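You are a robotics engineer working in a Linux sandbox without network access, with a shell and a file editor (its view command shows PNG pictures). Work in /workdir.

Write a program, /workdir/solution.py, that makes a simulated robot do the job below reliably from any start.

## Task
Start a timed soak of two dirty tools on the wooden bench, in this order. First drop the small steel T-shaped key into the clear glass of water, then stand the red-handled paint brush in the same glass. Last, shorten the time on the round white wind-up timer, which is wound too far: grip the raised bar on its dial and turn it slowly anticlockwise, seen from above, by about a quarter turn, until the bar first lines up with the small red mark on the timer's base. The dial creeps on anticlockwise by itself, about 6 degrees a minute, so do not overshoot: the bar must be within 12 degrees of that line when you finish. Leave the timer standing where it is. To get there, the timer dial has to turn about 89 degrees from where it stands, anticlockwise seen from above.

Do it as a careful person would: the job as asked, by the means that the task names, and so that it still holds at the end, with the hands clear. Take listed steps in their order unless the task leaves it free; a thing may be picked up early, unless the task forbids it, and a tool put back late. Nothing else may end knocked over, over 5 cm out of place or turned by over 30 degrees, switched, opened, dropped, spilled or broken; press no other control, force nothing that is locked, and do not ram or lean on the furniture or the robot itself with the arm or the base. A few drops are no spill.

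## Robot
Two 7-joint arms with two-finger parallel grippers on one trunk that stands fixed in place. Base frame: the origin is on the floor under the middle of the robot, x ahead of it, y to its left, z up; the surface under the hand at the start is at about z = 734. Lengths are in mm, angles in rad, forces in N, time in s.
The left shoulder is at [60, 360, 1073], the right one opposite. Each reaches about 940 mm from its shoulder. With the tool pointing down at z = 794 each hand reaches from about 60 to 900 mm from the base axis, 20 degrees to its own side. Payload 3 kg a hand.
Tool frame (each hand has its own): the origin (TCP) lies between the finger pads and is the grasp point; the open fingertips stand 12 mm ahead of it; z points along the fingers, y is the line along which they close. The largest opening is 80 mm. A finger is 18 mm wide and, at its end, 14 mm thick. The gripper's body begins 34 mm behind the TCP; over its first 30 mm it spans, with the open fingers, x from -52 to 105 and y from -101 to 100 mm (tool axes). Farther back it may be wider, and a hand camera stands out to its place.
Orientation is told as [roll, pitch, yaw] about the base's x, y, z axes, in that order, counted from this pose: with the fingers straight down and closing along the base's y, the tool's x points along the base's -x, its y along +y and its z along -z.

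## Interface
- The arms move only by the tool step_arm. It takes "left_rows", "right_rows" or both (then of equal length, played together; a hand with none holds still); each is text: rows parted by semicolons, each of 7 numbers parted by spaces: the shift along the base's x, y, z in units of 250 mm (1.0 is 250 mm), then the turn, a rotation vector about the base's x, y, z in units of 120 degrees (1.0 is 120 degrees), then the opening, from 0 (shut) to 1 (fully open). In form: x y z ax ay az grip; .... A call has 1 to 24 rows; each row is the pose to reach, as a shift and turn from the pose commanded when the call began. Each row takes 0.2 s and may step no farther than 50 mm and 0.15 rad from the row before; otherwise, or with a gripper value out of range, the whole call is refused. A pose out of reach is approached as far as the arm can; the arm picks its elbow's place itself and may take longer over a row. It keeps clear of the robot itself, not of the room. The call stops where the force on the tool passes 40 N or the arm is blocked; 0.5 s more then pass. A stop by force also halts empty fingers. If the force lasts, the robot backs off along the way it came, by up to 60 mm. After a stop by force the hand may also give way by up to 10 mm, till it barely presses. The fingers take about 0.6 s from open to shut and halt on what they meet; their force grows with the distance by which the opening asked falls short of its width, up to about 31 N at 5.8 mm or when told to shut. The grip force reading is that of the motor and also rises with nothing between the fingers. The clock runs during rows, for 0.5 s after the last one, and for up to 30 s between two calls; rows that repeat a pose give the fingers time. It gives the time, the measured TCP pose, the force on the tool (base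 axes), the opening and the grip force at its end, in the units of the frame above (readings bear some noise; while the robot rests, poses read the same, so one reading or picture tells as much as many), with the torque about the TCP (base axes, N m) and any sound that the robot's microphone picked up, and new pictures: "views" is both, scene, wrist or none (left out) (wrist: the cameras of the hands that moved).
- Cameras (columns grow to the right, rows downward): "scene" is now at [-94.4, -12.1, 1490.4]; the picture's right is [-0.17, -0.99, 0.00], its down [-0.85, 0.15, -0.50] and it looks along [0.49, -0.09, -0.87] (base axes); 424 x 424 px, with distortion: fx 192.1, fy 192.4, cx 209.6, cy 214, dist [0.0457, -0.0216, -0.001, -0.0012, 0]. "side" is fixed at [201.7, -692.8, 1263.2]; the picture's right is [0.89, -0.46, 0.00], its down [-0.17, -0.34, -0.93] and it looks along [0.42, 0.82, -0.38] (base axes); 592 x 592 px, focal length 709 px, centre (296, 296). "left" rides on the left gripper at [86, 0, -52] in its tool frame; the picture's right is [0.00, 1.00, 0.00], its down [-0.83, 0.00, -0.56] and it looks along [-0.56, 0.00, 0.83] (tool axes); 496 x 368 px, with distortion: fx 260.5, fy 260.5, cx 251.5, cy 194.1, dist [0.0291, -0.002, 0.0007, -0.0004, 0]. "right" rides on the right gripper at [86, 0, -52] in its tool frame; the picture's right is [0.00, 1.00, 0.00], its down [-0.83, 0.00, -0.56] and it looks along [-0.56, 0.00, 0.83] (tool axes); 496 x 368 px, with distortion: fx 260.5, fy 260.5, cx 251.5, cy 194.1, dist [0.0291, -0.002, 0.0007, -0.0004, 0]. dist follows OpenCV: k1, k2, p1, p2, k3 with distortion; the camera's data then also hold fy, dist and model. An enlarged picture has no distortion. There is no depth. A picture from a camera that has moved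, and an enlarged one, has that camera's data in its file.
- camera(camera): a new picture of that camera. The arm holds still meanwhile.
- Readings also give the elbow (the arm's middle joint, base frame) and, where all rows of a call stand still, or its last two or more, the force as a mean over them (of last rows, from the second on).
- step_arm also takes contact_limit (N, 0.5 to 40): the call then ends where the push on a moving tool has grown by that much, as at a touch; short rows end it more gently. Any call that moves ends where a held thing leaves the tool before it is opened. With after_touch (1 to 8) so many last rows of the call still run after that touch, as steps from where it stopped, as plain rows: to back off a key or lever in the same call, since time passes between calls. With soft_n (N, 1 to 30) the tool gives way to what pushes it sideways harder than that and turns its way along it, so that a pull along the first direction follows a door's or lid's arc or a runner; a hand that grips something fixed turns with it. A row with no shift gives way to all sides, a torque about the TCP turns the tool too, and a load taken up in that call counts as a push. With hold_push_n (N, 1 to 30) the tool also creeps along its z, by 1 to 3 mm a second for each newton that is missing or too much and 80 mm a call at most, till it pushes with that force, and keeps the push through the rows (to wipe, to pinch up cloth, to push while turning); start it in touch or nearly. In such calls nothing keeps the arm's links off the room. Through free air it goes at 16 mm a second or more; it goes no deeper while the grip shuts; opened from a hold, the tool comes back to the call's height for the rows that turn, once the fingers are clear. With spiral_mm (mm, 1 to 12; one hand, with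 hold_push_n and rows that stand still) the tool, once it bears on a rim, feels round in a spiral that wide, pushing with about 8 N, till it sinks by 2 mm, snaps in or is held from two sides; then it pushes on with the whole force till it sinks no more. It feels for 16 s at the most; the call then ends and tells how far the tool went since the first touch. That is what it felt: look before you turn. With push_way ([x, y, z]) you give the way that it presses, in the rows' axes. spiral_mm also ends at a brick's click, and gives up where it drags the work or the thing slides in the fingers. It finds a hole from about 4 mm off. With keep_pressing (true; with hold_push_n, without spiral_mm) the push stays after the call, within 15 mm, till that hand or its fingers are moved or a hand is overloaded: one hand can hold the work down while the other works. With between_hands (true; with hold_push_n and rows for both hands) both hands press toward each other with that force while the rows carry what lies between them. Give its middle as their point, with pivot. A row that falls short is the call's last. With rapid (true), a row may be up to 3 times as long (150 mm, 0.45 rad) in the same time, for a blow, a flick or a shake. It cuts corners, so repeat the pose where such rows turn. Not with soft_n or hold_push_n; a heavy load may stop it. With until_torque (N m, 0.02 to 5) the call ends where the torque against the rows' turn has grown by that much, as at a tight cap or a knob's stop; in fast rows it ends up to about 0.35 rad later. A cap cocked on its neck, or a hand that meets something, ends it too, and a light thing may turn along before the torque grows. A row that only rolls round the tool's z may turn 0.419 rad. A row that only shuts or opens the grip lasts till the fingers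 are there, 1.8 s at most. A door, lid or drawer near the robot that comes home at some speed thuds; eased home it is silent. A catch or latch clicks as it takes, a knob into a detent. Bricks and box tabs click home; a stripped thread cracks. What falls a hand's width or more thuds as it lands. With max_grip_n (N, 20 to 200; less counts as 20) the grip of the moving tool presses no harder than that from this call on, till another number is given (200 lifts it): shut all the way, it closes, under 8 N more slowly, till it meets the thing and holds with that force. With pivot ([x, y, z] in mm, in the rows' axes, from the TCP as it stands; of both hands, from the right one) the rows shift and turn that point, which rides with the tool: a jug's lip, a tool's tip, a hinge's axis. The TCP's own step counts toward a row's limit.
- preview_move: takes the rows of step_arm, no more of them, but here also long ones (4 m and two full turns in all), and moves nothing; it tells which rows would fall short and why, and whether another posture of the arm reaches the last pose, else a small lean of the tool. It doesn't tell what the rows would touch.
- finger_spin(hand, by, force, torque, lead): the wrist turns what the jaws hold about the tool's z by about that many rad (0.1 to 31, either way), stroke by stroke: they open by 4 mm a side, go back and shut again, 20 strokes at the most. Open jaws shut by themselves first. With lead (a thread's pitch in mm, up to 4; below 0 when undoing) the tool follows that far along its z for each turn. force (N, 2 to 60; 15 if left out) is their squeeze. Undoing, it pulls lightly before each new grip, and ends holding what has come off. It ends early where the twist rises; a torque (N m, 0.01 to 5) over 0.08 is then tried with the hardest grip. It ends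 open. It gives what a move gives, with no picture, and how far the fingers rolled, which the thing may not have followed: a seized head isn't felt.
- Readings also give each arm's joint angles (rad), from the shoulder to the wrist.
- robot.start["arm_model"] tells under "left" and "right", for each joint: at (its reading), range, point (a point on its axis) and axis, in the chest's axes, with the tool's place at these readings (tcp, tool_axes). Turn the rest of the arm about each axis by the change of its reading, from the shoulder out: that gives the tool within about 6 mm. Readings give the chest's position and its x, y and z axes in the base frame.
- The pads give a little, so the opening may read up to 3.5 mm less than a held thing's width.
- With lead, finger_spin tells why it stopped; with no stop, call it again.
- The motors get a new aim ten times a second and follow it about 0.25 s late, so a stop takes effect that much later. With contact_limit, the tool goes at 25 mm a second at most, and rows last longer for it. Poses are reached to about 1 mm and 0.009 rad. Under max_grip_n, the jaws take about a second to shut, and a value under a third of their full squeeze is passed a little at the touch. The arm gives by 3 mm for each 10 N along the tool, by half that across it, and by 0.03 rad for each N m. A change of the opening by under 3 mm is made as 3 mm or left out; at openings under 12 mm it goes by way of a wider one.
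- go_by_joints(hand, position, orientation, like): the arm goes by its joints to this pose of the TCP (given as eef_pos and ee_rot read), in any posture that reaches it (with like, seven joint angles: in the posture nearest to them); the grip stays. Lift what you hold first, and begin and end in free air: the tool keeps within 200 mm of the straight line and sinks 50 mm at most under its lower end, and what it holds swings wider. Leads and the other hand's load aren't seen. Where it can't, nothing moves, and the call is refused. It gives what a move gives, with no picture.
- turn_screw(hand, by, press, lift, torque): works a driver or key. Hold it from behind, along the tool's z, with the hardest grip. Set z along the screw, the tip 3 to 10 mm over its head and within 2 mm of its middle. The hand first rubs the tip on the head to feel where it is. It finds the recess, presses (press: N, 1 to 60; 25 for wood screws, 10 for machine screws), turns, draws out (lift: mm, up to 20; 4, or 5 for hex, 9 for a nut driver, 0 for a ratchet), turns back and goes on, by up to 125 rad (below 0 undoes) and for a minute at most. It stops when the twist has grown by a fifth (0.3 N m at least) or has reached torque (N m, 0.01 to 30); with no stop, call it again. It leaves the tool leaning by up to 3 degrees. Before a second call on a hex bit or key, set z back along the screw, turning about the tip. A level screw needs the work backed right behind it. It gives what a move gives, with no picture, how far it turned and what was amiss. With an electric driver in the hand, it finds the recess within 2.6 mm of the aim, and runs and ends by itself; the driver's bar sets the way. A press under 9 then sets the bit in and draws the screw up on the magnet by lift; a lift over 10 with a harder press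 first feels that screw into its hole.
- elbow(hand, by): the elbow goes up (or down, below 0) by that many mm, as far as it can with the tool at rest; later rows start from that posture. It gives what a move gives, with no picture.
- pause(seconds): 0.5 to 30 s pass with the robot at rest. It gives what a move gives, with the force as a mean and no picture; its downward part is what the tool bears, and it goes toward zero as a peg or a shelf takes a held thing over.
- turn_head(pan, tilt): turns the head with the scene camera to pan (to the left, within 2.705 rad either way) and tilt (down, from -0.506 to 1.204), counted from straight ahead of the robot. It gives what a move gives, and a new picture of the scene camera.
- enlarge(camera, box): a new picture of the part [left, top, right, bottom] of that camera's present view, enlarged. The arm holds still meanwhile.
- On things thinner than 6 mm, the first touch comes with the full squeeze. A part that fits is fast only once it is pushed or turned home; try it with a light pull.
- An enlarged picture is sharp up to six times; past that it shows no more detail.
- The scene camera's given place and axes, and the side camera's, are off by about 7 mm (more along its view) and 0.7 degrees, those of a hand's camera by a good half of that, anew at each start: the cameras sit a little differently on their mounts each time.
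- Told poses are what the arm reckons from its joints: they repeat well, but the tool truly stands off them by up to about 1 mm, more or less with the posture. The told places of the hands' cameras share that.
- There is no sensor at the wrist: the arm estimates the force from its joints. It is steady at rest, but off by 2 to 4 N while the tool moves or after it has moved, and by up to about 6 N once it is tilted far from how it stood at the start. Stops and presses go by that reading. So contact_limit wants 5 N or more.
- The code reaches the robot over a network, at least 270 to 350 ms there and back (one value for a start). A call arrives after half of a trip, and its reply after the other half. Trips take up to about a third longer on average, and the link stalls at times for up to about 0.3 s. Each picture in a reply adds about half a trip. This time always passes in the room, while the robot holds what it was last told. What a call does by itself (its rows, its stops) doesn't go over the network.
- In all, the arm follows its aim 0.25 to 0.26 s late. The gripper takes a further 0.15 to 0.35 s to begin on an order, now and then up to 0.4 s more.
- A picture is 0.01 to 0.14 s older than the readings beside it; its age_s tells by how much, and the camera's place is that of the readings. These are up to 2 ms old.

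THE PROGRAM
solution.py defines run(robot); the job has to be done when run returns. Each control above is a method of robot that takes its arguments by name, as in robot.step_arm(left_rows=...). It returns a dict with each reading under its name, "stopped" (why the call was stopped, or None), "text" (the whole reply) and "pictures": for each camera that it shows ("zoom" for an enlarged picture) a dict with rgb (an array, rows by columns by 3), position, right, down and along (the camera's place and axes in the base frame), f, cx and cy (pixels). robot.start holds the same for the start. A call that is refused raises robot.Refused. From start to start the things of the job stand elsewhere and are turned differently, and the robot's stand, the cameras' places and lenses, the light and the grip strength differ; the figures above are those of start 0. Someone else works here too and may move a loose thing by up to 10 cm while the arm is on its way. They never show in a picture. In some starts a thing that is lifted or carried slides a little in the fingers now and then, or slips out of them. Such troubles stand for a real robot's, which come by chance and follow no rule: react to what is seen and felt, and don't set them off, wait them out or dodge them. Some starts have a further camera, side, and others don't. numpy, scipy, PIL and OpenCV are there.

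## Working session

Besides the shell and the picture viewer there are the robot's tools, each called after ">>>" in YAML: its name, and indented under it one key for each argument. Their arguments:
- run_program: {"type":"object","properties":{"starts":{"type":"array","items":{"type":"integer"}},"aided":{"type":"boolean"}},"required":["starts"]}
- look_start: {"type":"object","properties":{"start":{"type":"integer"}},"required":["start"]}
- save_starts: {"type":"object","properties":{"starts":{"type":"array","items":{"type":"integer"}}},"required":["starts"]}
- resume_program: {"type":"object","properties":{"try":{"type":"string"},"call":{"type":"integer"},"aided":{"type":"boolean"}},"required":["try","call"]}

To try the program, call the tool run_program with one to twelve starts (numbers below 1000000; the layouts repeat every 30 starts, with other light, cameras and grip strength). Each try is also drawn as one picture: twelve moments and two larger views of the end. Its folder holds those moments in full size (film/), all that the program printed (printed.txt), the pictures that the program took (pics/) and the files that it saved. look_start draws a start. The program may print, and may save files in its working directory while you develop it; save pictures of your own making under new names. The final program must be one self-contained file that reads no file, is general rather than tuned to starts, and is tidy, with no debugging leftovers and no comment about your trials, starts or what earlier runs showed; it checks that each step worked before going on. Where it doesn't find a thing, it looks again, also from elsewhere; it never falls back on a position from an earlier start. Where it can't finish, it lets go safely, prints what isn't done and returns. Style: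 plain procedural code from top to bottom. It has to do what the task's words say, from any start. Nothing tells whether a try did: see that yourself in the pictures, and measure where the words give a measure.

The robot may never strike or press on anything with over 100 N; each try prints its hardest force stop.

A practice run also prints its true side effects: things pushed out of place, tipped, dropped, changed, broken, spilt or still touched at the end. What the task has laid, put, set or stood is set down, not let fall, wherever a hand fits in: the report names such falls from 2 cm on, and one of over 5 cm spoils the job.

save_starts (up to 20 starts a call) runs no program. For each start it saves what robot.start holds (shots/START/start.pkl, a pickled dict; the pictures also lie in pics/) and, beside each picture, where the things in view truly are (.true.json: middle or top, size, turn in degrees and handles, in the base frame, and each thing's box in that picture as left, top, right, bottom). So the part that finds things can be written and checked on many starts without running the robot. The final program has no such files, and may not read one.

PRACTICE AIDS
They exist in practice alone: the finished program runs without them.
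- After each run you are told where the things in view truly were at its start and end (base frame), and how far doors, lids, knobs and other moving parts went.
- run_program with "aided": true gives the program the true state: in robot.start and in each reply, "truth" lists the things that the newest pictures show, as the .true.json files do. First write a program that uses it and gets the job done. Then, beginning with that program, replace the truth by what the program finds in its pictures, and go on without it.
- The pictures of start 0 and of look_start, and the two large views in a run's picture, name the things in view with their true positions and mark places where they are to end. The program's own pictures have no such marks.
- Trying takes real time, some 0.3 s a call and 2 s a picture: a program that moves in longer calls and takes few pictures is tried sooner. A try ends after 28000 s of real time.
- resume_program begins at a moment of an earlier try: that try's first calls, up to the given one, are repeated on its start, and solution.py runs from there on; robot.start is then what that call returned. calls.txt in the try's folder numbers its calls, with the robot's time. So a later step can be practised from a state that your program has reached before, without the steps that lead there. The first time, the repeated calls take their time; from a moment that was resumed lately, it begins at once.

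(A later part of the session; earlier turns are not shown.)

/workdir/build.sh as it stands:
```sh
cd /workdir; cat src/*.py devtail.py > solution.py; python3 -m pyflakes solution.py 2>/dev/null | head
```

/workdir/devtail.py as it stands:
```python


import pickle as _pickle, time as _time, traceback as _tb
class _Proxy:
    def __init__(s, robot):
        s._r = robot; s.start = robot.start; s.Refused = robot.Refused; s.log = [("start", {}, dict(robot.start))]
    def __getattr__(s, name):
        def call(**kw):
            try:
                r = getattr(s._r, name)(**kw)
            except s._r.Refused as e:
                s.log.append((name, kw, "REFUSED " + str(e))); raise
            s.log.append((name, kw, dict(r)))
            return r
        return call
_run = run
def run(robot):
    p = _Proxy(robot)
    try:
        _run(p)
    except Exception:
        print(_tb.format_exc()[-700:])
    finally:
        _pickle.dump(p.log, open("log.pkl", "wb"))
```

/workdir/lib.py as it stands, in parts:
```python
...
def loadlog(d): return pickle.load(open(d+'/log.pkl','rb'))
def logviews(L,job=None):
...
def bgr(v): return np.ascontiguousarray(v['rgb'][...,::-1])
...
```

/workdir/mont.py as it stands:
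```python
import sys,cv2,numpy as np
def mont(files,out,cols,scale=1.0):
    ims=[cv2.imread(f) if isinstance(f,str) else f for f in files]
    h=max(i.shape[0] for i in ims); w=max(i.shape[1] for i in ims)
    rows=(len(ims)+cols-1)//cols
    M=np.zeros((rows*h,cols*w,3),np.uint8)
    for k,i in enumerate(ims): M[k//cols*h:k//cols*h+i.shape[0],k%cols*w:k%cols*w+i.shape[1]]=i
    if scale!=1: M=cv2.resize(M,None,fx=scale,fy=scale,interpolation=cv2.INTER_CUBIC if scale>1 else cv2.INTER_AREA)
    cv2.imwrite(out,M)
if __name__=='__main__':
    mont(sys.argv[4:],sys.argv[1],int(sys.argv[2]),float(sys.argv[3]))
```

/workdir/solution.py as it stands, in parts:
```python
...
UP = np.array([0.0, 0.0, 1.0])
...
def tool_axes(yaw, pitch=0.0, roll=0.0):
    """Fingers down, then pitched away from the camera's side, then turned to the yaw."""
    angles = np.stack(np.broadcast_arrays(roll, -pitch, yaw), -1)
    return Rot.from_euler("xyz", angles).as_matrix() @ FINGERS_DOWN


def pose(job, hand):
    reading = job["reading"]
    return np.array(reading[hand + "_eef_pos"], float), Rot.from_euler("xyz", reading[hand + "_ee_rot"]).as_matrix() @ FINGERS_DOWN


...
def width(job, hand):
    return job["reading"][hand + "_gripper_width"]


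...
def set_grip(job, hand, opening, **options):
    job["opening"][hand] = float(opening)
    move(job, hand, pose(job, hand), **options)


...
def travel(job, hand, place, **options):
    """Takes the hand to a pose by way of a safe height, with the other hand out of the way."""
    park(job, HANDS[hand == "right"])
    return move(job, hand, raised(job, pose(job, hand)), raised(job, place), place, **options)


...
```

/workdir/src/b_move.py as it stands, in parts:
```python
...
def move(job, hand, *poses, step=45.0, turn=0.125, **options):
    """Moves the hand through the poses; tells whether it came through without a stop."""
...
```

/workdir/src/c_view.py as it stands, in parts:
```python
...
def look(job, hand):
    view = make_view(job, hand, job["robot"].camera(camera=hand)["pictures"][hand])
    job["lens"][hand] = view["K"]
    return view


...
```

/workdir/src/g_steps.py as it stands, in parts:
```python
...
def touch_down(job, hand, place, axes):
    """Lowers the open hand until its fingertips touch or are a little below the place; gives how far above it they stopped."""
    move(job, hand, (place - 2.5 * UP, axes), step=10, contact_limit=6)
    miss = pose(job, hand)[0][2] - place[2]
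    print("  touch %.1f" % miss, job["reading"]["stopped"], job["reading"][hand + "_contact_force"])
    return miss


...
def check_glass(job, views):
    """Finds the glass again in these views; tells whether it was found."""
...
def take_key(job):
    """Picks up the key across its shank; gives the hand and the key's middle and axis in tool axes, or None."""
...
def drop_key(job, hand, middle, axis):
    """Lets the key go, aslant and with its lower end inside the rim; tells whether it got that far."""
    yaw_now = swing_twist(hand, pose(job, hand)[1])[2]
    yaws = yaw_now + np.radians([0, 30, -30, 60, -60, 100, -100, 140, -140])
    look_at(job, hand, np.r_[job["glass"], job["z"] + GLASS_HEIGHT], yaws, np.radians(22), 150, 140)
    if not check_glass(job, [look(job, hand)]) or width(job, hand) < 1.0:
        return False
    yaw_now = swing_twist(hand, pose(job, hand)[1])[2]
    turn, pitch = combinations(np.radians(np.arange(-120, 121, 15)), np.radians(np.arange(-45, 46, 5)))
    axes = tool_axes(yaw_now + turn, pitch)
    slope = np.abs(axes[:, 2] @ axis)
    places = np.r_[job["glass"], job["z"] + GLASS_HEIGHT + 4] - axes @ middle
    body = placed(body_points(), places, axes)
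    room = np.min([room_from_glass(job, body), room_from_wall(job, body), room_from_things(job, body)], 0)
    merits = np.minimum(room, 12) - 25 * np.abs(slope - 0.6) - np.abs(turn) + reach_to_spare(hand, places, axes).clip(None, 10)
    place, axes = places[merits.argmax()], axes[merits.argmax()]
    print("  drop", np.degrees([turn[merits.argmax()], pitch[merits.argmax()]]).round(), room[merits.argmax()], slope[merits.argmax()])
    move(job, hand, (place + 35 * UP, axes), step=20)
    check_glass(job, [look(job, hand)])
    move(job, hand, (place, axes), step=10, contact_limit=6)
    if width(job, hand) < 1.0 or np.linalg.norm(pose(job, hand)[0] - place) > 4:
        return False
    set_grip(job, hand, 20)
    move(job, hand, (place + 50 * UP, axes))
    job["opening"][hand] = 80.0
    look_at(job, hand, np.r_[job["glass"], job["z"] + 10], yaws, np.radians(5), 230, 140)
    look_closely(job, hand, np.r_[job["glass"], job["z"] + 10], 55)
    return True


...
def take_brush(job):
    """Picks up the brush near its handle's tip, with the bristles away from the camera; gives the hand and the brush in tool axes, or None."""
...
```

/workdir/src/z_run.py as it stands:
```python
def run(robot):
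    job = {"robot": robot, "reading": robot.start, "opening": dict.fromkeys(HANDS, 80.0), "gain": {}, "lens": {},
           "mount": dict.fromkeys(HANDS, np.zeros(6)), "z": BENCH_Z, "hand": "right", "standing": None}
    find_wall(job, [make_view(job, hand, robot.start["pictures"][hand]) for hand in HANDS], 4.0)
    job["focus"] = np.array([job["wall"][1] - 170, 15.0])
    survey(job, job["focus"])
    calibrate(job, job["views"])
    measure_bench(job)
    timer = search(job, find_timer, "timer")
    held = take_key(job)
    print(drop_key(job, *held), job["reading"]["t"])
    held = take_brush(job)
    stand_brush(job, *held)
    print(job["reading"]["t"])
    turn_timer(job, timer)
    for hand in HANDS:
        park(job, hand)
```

```bash
cd /workdir; ls runs/009_start60/film; tail -9 runs/009_start60/calls.txt | cut -c1-100; python3 - <<'EOF'
from lib import *
L=loadlog('runs/009_start60')
for i,(n,kw,r) in enumerate(L):
    if i>27:
        k=[t['centre'] for t in r.get('truth') or [] if 'key' in t['name'] and 'steel' in t['name']]
        print(i,n,r.get('t'),r.get('right_eef_pos'),k,r.get('right_contact_force'),r.get('right_gripper_width'),[l for l in r['text'].split('\n') if 'ound' in l][:1])
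EOF
F=runs/009_start60/film; python3 mont.py view/a.png 4 0.75 $(ls $F/* | tail -4)
```

```text
00_0s.png
01_8s.png
02_15s.png
03_22s.png
04_29s.png
05_36s.png
06_54s.png
07_60s.png
08_65s.png
09_72s.png
10_78s.png
11_78s.png
29 62.1 s step_arm
30 62.4 s camera
31 65.0 s step_arm
32 66.0 s step_arm
33 71.9 s step_arm
34 72.9 s step_arm
35 74.3 s step_arm
36 76.0 s step_arm
37 78.2 s step_arm
28 step_arm 59.7 [634.6, -56.6, 963.7] [[636.0, -59.0, 738.0]] [0.7, 1.5, -1.3] 79.9 []
29 step_arm 62.1 [633.7, -62.5, 865.3] [[636.0, -59.0, 738.0]] [-0.2, 0.3, 0.4] 79.9 []
30 camera None None [[636.0, -59.0, 738.0]] None None []
31 step_arm 65.0 [634.2, -62.6, 864.9] [[636.0, -59.0, 738.0]] [0.3, 0.0, -0.6] 39.6 []
32 step_arm 66.0 [633.6, -62.3, 865.1] [[636.0, -59.0, 738.0]] [0.3, 1.4, -0.4] 39.6 []
33 step_arm 71.9 [633.7, -62.9, 749.0] [[612.0, -111.0, 738.0]] [2.0, -0.9, 0.3] 39.6 []
34 step_arm 72.9 [634.7, -63.1, 750.1] [[612.0, -111.0, 738.0]] [1.6, -1.0, -0.2] 39.6 []
35 step_arm 74.3 [634.6, -63.1, 750.1] [[612.0, -111.0, 738.0]] [0.8, -1.1, -0.2] 0.0 []
36 step_arm 76.0 [634.6, -63.1, 750.1] [[612.0, -111.0, 738.0]] [0.9, -1.1, -0.4] 38.9 []
37 step_arm 78.2 [634.1, -63.1, 873.4] [[612.0, -111.0, 738.0]] [2.6, 0.3, 1.7] 38.9 []
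```

View /workdir/view/a.png

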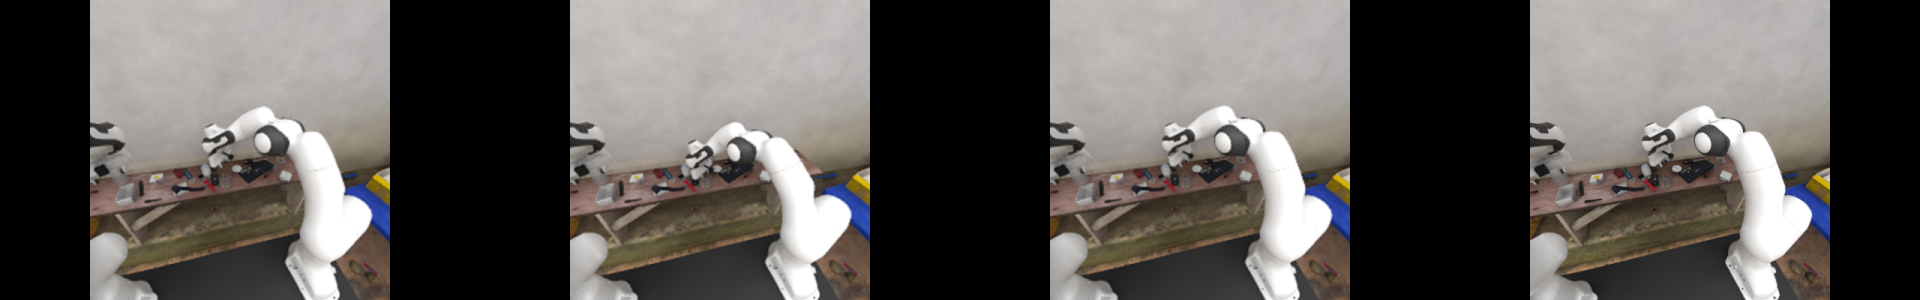

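```bash
cd /workdir; python3 - <<'EOF'
s=open('src/z_run.py').read()
s=s.replace('''    held = take_key(job)
''','''    while (held := take_key(job)) is None:
        job["views"] = []
''').replace('''    held = take_brush(job)
''','''    while (held := take_brush(job)) is None:
        job["views"] = []
''')
open('src/z_run.py','w').write(s)
s=open('src/g_steps.py').read()
s=s.replace('''job["reading"]["stopped"], job["reading"][hand + "_contact_force"])''','''bool(job["reading"]["stopped"]), job["reading"][hand + "_contact_force"])''')
s=s.replace('''    check_glass(job, [look(job, hand)])
    move(job, hand, (place, axes), step=10, contact_limit=6)
''','''    move(job, hand, (place, axes), step=10, contact_limit=6)
    check_glass(job, [look(job, hand)])
''')
open('src/g_steps.py','w').write(s)
EOF
sh build.sh
cat > rep.py <<'EOF'
from lib import *
def track(d,names=('steel t key','glass tumbler','paint brush','timer dial','wind-up','led bulb','black power')):
    L=loadlog(d); last={}; t=0
    for i,(n,kw,r) in enumerate(L):
        if isinstance(r,str): print(i,r[:200]); continue
        t=r.get('t',t)
        for x in r.get('truth') or []:
            for k in names:
                if k in x['name']:
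                    st=np.array([*x['centre'],x.get('yaw',0),x.get('tilt',0),(x.get('now',0)+t/10 if 'now' in x else 0)])
                    if k in last and np.abs(st-last[k]).max()>2.5: print(' ',i,t,k,st[:5] if 'now' not in x else (st[:3],x['now']))
                    if k not in last or np.abs(st-last[k]).max()>2.5: last[k]=st
if __name__=='__main__': track(sys.argv[1])
EOF
```

```text
(no output)
```

>>> run_program:
  starts: [60]
  aided: true

```text
start 60: the program ran to its end; ended at 269 s after 127 calls; force stops 0; side effects: none; picture: runs/010_start60/film.png
truly, at the start (base frame, mm): small steel t key middle [636.0, -59.0, 738.0], turned 86.0 degrees; glass tumbler middle [545.0, -58.0, 780.0], turned -90.0 degrees; medium red paint brush middle [591.0, 66.0, 741.0], turned 31.0 degrees; timer dial middle [667.0, -163.0, 763.0], turned to 268.9 degrees (shut 0.0, open 330.0); keyboard power slider middle [626.0, -245.0, 751.0], slid to 0.0 (shut 0.0, open 5.0); black and red screwdriver middle [611.0, -432.0, 749.0], turned -53.0 degrees; brown capacitor middle [640.0, -265.0, 757.0], turned -64.0 degrees; black webbing strap middle [566.0, 212.0, 743.0], its own corners [[564.0, 84.0, 735.0], [556.0, 244.0, 747.0], [537.0, 268.0, 741.0], [534.0, 91.0, 735.0]], 88% lying open; pale grey light switch middle [577.0, 248.0, 740.0], turned -73.0 degrees; brown capacitor middle [649.0, -260.0, 757.0], turned -63.0 degrees; red perfume bottle middle [721.0, 279.0, 749.0], turned 35.0 degrees; grey aaa battery middle [641.0, -211.0, 747.0], turned -63.0 degrees; blue bottle opener middle [696.0, 207.0, 736.0], turned -150.0 degrees; green aaa battery middle [661.0, -250.0, 747.0], turned -63.0 degrees; black keyboard middle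 [646.0, -321.0, 745.0], turned -63.0 degrees; perfume bottle sprayer middle [762.0, 308.0, 749.0], slid to -0.0 (shut 0.0, open 2.0)
truly, at the end (base frame, mm): small steel t key middle [544.0, -60.0, 750.0], turned 34.0 degrees; glass tumbler middle [545.0, -58.0, 780.0], turned -90.0 degrees; medium red paint brush middle [562.0, -31.0, 831.0], turned -116.0 degrees; timer dial middle [667.0, -161.0, 763.0], turned to 242.4 degrees (shut 0.0, open 330.0); junction box lid middle [532.0, -509.0, 758.0], turned -134.0 degrees; black aerial middle [520.0, 400.0, 740.0], turned -90.0 degrees; white junction box middle [529.0, -505.0, 745.0], turned -134.0 degrees; black and red screwdriver middle [611.0, -432.0, 749.0], turned -53.0 degrees; white card insert middle [580.0, 560.0, 763.0], turned -167.0 degrees; black trim bar middle [638.0, 507.0, 741.0], turned -159.0 degrees; blue plastic clip middle [549.0, -648.0, 744.0], turned -90.0 degrees; round yellow sticker middle [696.0, 420.0, 762.0], its own corners [[685.0, 431.0, 762.0], [685.0, 409.0, 762.0], [711.0, 409.0, 762.0], [711.0, 431.0, 762.0]], 100% lying open; black keyboard middle [646.0, -321.0, 745.0], turned -63.0 degrees; white power adapter middle [696.0, 421.0, 748.0], turned -90.0 degrees; pale grey light switch middle [577.0, 248.0, 740.0], turned -73.0 degrees; clear case lid middle [702.0, -550.0, 760.0], turned to -0.0 degrees (shut 0.0, open 150.0)
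truly, parts that move: timer dial turns from 0 (shut) to 330 (open) degrees: 268.9 at the start, 242.4 to 268.9 on the way, 242.4 at the end; keyboard power slider slides from 0 (shut) to 5 (open) mm: 0 at the start, 0 to 0 on the way, 0 at the end; perfume bottle sprayer slides from 0 (shut) to 2 (open) mm: -0 at the start, -0 to -0 on the way, -0 at the end; keyboard battery spring slides from 0 (shut) to 6 (open) mm: 2.6 at the start, 2.6 to 2.6 on the way, 2.6 at the end; clear case lid turns from 0 (shut) to 150 (open) degrees: -0 at the start, -0 to -0 on the way, -0 at the end; pale grey light switch rocker turns from -6 (shut) to 6 (open) degrees: -6 at the start, -6 to -6 on the way, -6 at the end; carriage guide rod slides from 0 (shut) to 26 (open) mm: 0 at the start, 0 to 0 on the way, 0 at the end
  plan right rank 6.2 merit 3.9 spare 80 try 0
  key [634.3 -58.8 738.4] {'along': -4.0, 'skew': -40.0, 'pitch': -18.0, 'yaw': 45.7, 'opening': 39.3, 'room': 9.8}
  seen [ 0.2 -0.6  0. ] 0.8545449633030084
  touch 1.2 True [1.7, -1.7, 0.3]
  width 5.0
  glass [545.21480566 -57.68078114] [544.85558637 -57.8547971 ] 0.49171114
  drop [ 0. 20.] 35.07753571859655 0.6156614753256584
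  glass None [545.21480566 -57.68078114] 0.11010327
True 93.3
  plan right rank 4.1 merit 1.8 spare 151 try 0
  brush [506.7  15.8 741.6] {'along': 19.0, 'skew': 24.0, 'pitch': -10.0, 'yaw': 55.0, 'opening': 32.4, 'room': 2.6}
  seen [-2.8 -6.  24.3] [np.float64(0.967741935483871)]
  touch 0.8 True [1.7, -0.1, -0.3]
  width 0.0
  plan right rank 11.0 merit 8.8 spare 119 try 0
  brush [570.8  69.6 741.8] {'along': 19.0, 'skew': 0.0, 'pitch': 0.0, 'yaw': 125.1, 'opening': 29.6, 'room': 9.0}
  seen [ 2.1 -2.5  9.1] [np.float64(0.9516129032258065)]
  touch 0.1 True [1.0, 0.3, 0.4]
  width 17.3
  above [-0.2 -0.  -0.6] [-0.724, 0.895, 1.124, 2.386, -0.808, -0.56, -3.515]
  glass [543.59964256 -57.70681297] [544.81787039 -57.82493165] 0.21747518
  held [[19.0, -0.0, 4.97], [-1.0, 0.0, -0.01], [0.0, 1.0, 0.0]] [np.float64(0.7647058823529411)]
  seen [[18.44, -2.89, 5.77], [-1.0, 0.03, 0.0], [0.0, 1.0, 0.0]] [ 0.03  1.   -0.06]
  end [ 0.3  0.6 11.4] True [-1.8, 0.8, 2.1]
227.7
  dial [ 666.8 -162.2] [ 51.  116.8]
  plan right rank 12.3 merit 10.0 spare 155 try 0
  timer 0.0 0.0 13.400971412658691 61.75169395082179
  touch -1.4 True [1.2, -0.1, -1.2]
  width 5.0 [0.7, 0.4, -1.4]
  turned 5.0 [0.9, -0.4, 0.7] [-0.04, 0.09, -0.11]
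  turned 5.0 [1.5, -0.2, 0.0] [0.0, 0.01, -0.16]
  dial [ 666.5 -160.5] [114.5 177.1]
```

```bash
cd /workdir; python3 rep.py runs/010_start60; python3 - <<'EOF'
from lib import *
L=loadlog('runs/010_start60'); job,V=logviews(L)
print([(v['call'],v['hand'][0],v['t']) for v in V[12:]])
W=V[12:17]+V[29:]
mont([bgr(v) for v in W],'view/a.png',4,0.8)
EOF
```

```text
  35 75.5 steel t key [641. -58. 738.  43.   1.]
  36 77.5 steel t key [641. -58. 768.  43.   1.]
  37 79.3 steel t key [641. -58. 862.  44.   1.]
  38 81.7 steel t key [574. -30. 901.  44.  16.]
  40 84.0 steel t key [550. -54. 867.  43.  38.]
  41 86.9 steel t key [550. -54. 831.  43.  38.]
  43 88.9 steel t key [544. -59. 750.  34.   0.]
  54 113.6 paint brush [514. 150. 741. 125.   0.]
  91 193.0 paint brush [514. 149. 771. 125.   0.]
  92 194.8 paint brush [515. 149. 867. 125.   0.]
  93 200.2 paint brush [ 493.   18.  982. -173.   46.]
  94 203.2 paint brush [ 556.  -32.  944. -116.   76.]
  98 208.8 paint brush [ 555.  -34.  937. -122.   75.]
  99 213.1 paint brush [ 554.  -34.  854. -119.   66.]
  101 215.6 paint brush [ 553.  -37.  839. -119.   64.]
  104 218.6 paint brush [ 562.  -31.  831. -116.   56.]
  119 253.4 wind-up [ 667. -162.  747.  -34.    0.]
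  121 257.6 wind-up [ 667. -161.  747.   -3.    0.]
[(30, 'r', 63.3), (39, 'r', 81.7), (42, 'r', 86.9), (46, 'r', 93.3), (49, 'r', 101.9), (59, 'l', 124.7), (61, 'l', 128.2), (63, 'l', 131.7), (65, 'l', 135.0), (67, 'l', 138.3), (69, 'l', 141.6), (72, 'r', 151.1), (74, 'r', 154.4), (76, 'r', 157.8), (78, 'r', 161.2), (80, 'r', 164.7), (82, 'r', 168.2), (85, 'r', 179.5), (96, 'l', 206.6), (97, 'r', 206.6), (100, 'l', 213.1), (102, 'l', 215.6), (105, 'l', 218.6), (107, 'l', 221.3), (111, 'r', 229.9), (118, 'r', 249.3), (120, 'r', 253.4), (122, 'r', 257.6), (126, 'r', 264.9)]
```

View /workdir/view/a.png

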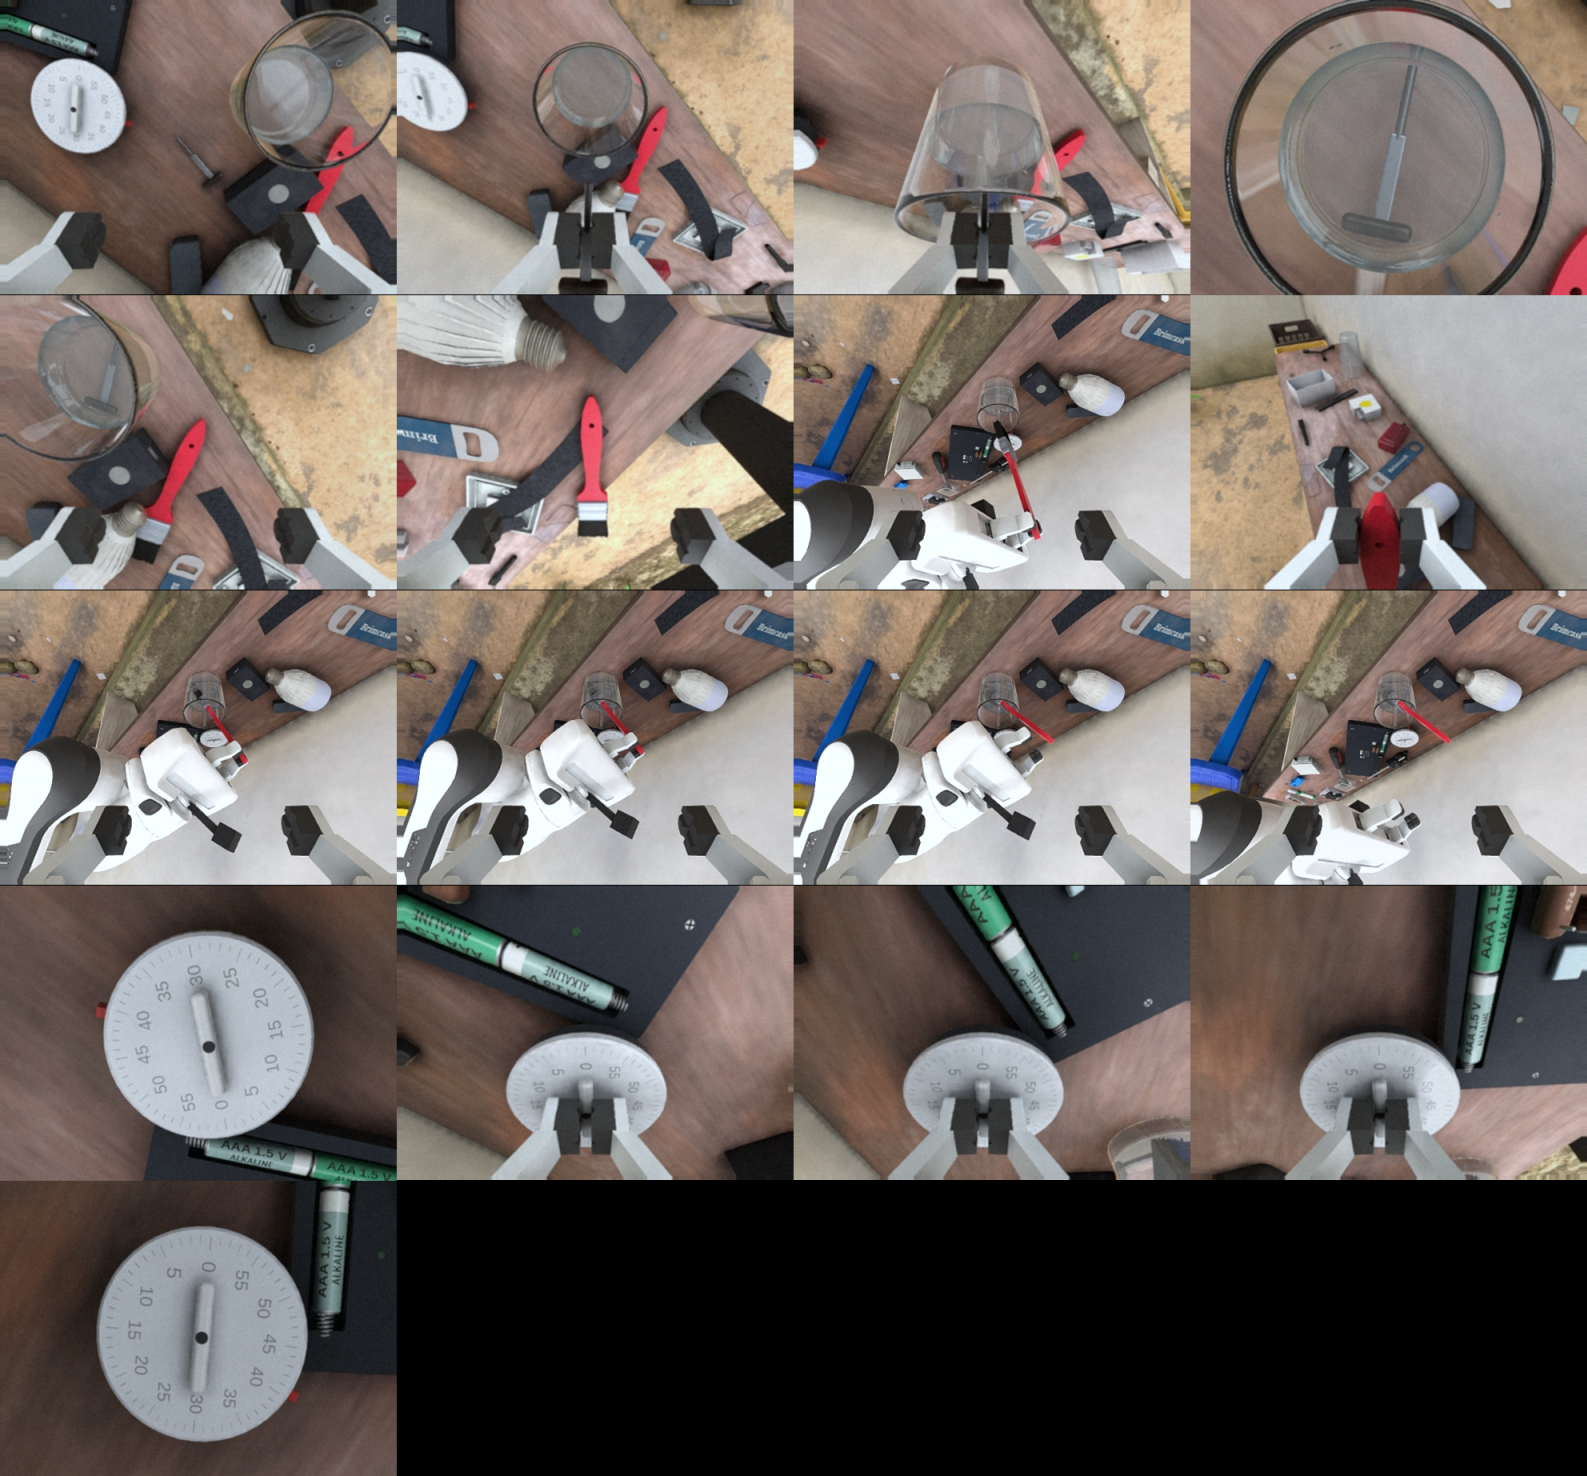

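```bash
cd /workdir; sed -n '113,119p' runs/010_start60/calls.txt; cat > x2.py <<'EOF'
def run(robot):
    job=dict(robot=robot,reading=robot.start,opening={'right':0.,'left':80.})
    h='right'; p,A=pose(job,h)
    def st(tag):
        r=job['reading']; T={t['name']:t for t in r['truth']}
        if 'timer dial' not in T or 'round wind-up timer' not in T: T.update({t['name']:t for t in robot.camera(camera='right')['truth']})
        w=T.get('round wind-up timer',{})
        print(tag,r['t'],'dial',T['timer dial']['now'],'base',w.get('centre'),w.get('yaw'),'F',r[h+'_contact_force'],'T',r[h+'_torque'],'z',r[h+'_eef_pos'][2],'yaw',round(np.degrees(r[h+'_ee_rot'][2]),1),r['stopped'])
    st('start')
    for push,turn in ((25,0.02),(25,0.05),(15,0.02),(15,0.05),(8,0.02),(4,0.02)):
        p,A=pose(job,h)
        move(job,h,*[(p,A)]*6,hold_push_n=push,keep_pressing=True); p,A=pose(job,h); st('pressed')
        move(job,h,(p,Rot.from_euler('z',10,degrees=True).as_matrix()@A),turn=turn,hold_push_n=push,keep_pressing=True); st(f'{push} {turn}')
    print(job['reading']['text'][:300])
EOF
cat src/[a-y]_*.py x2.py devtail.py > solution.py
```

```text
113 239.6 s step_arm
114 241.7 s step_arm
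115 245.8 s step_arm
116 246.8 s step_arm
117 249.3 s step_arm
118 249.7 s camera
119 253.4 s step_arm
```

>>> resume_program:
  try: "010_start60"
  call: 117
  aided: true

```text
start 60: the program ran to its end; ended at 275 s after 12 calls; force stops 0; side effects: timer dial is still touched; picture: runs/011_start60/film.png
truly, at the start (base frame, mm): small steel t key middle [636.0, -59.0, 738.0], turned 86.0 degrees; glass tumbler middle [545.0, -58.0, 780.0], turned -90.0 degrees; medium red paint brush middle [591.0, 66.0, 741.0], turned 31.0 degrees; timer dial middle [667.0, -163.0, 763.0], turned to 268.9 degrees (shut 0.0, open 330.0); keyboard power slider middle [626.0, -245.0, 751.0], slid to 0.0 (shut 0.0, open 5.0); black and red screwdriver middle [611.0, -432.0, 749.0], turned -53.0 degrees; brown capacitor middle [640.0, -265.0, 757.0], turned -64.0 degrees; black webbing strap middle [566.0, 212.0, 743.0], its own corners [[564.0, 84.0, 735.0], [556.0, 244.0, 747.0], [537.0, 268.0, 741.0], [534.0, 91.0, 735.0]], 88% lying open; pale grey light switch middle [577.0, 248.0, 740.0], turned -73.0 degrees; brown capacitor middle [649.0, -260.0, 757.0], turned -63.0 degrees; red perfume bottle middle [721.0, 279.0, 749.0], turned 35.0 degrees; grey aaa battery middle [641.0, -211.0, 747.0], turned -63.0 degrees; blue bottle opener middle [696.0, 207.0, 736.0], turned -150.0 degrees; green aaa battery middle [661.0, -250.0, 747.0], turned -63.0 degrees; black keyboard middle [646.0, -321.0, 745.0], turned -63.0 degrees; perfume bottle sprayer middle [762.0, 308.0, 749.0], slid to -0.0 (shut 0.0, open 2.0)
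truly, at the end (base frame, mm): small steel t key middle [544.0, -60.0, 750.0], turned 34.0 degrees; glass tumbler middle [545.0, -58.0, 780.0], turned -90.0 degrees; medium red paint brush middle [562.0, -31.0, 831.0], turned -116.0 degrees; timer dial middle [667.0, -162.0, 763.0], turned to 224.5 degrees (shut 0.0, open 330.0); round wind-up timer middle [667.0, -162.0, 747.0], turned -25.0 degrees; keyboard battery spring middle [630.0, -189.0, 746.0], slid to 2.6 (shut 0.0, open 6.0); grey aaa battery middle [641.0, -211.0, 747.0], turned -63.0 degrees; green aaa battery middle [661.0, -250.0, 747.0], turned -63.0 degrees; keyboard power slider middle [626.0, -245.0, 751.0], slid to 0.0 (shut 0.0, open 5.0); brown capacitor middle [649.0, -260.0, 757.0], turned -63.0 degrees; brown capacitor middle [640.0, -265.0, 757.0], turned -64.0 degrees; black lens carriage middle [748.0, -275.0, 748.0], turned -90.0 degrees; black keyboard middle [646.0, -321.0, 745.0], turned -63.0 degrees; black power adapter middle [601.0, 11.0, 749.0], turned 176.0 degrees; carriage guide rod middle [741.0, -345.0, 752.0], slid to 0.0 (shut 0.0, open 26.0); grey battery cover middle [740.0, 33.0, 741.0], turned -133.0 degrees
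truly, parts that move: timer dial turns from 0 (shut) to 330 (open) degrees: 268.9 at the start, 224.5 to 268.9 on the way, 224.5 at the end; keyboard power slider slides from 0 (shut) to 5 (open) mm: 0 at the start, 0 to 0 on the way, 0 at the end; perfume bottle sprayer slides from 0 (shut) to 2 (open) mm: -0 at the start, -0 to -0 on the way, -0 at the end; clear case lid turns from 0 (shut) to 150 (open) degrees: -0 at the start, -0 to -0 on the way, -0 at the end; carriage guide rod slides from 0 (shut) to 26 (open) mm: 0 at the start, 0 to 0 on the way, 0 at the end; keyboard battery spring slides from 0 (shut) to 6 (open) mm: 2.6 at the start, 2.6 to 2.6 on the way, 2.6 at the end
start 249.3 dial 244.4 base [667.0, -162.0, 747.0] -65.0 F [0.7, 0.4, -1.4] T [-0.07, 0.0, -0.08] z 778.8 yaw 50.9 None
pressed 251.4 dial 244.4 base [668.0, -162.0, 747.0] -65.0 F [-3.8, -2.1, 24.8] T [-0.17, 0.14, -0.12] z 777.9 yaw 50.9 None
25 0.02 254.0 dial 237.2 base [669.0, -161.0, 747.0] -62.0 F [-1.0, -1.2, 24.5] T [-0.38, 0.21, -0.2] z 777.6 yaw 60.7 None
pressed 256.0 dial 237.2 base [669.0, -161.0, 747.0] -62.0 F [-1.3, -1.4, 24.9] T [-0.43, 0.23, -0.14] z 777.6 yaw 60.9 None
25 0.05 257.6 dial 227.6 base [669.0, -161.0, 747.0] -62.0 F [-0.7, -1.6, 26.4] T [0.25, -0.03, -0.24] z 777.6 yaw 70.8 None
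pressed 259.7 dial 227.5 base [669.0, -162.0, 747.0] -62.0 F [0.0, -1.8, 16.3] T [0.33, -0.09, -0.11] z 777.6 yaw 71.0 None
15 0.02 262.3 dial 227.1 base [668.0, -161.0, 747.0] -52.0 F [1.0, 0.9, 16.2] T [-0.33, 0.17, -0.23] z 777.9 yaw 81.1 None
pressed 264.4 dial 227.0 base [668.0, -161.0, 747.0] -52.0 F [1.5, 0.8, 15.4] T [0.09, 0.06, -0.21] z 777.8 yaw 81.2 None
15 0.05 266.0 dial 224.7 base [669.0, -161.0, 747.0] -45.0 F [0.4, 1.8, 16.4] T [0.08, 0.22, -0.22] z 777.9 yaw 90.6 None
pressed 268.0 dial 224.6 base [668.0, -161.0, 747.0] -44.0 F [3.0, 1.8, 7.6] T [-0.14, 0.22, -0.05] z 777.9 yaw 91.2 None
8 0.02 270.6 dial 224.6 base [667.0, -161.0, 747.0] -35.0 F [-0.2, -1.0, 9.2] T [0.27, 0.15, -0.1] z 777.9 yaw 100.7 None
pressed 272.6 dial 224.6 base [667.0, -161.0, 747.0] -35.0 F [0.6, 0.1, 4.5] T [0.09, 0.11, -0.11] z 777.9 yaw 100.8 None
4 0.02 275.3 dial 224.5 base [667.0, -162.0, 747.0] -25.0 F [1.5, -1.0, 4.2] T [0.1, 0.03, -0.04] z 777.8 yaw 111.0 None
t: 275.3
left_eef_pos: [454.8, 450.2, 1054.7]
left_ee_rot: [-0.004, 0.003, -0.873]
left_contact_force: [0.0, -0.3, -1.4]
left_torque: [0.22, -0.02, 0.06]
left_gripper_width: 79.9
left_grip_force: 0.0
left_joint angles: [0.15, -0.44, -0.356, 2.539, -0.176, 1.03, -0.955]
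left_elbow: [-0.0, 398.1, 1392
```

```bash
cd /workdir; cat > x3.py <<'EOF'
def run(robot):
    job=dict(robot=robot,reading=robot.start,opening={'right':22.,'left':80.},z=734.)
    h='right'; T={t['name']:t for t in robot.start['truth']}; c=np.array(T['timer dial']['centre']); job['wall']=(np.array([1.,0]),c[0]+124)
    A=tool_axes(np.radians(29.5)); p=np.r_[c[:2],779.]
    travel(job,h,(p+25*UP,A))
    c=np.array({t['name']:t for t in robot.camera(camera='right')['truth']}['timer dial']['centre']); p=np.r_[c[:2],779.]
    move(job,h,(p+25*UP,A)); move(job,h,(p-4*UP,A),step=10,contact_limit=6); move(job,h,(pose(job,h)[0]+UP,A)); set_grip(job,h,0)
    def st():
        r=job['reading']; T={t['name']:t for t in robot.camera(camera='right')['truth']}
        return np.array([T['timer dial']['now'],T['round wind-up timer']['yaw']])
    out=[]; a=st(); print('w',width(job,h),job['reading']['right_grip_force'],a)
    for push,turn in ((30,0.05),(30,0.02),(23,0.05),(17,0.05),(12,0.05),(7,0.05)):
        p,A=pose(job,h)
        move(job,h,*[(p,A)]*6,hold_push_n=push,keep_pressing=True); p,A=pose(job,h)
        move(job,h,(p,Rot.from_euler('z',10,degrees=True).as_matrix()@A),turn=turn,hold_push_n=push,keep_pressing=True)
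        b=st(); out.append(f"{push}: dial {a[0]-b[0]:.1f} base {b[1]-a[1]:.0f} T {job['reading']['right_torque'][2]}"); a=b
    print(' | '.join(out))
EOF
cat src/[a-y]_*.py x3.py devtail.py > solution.py
```

```text
(no output)
```

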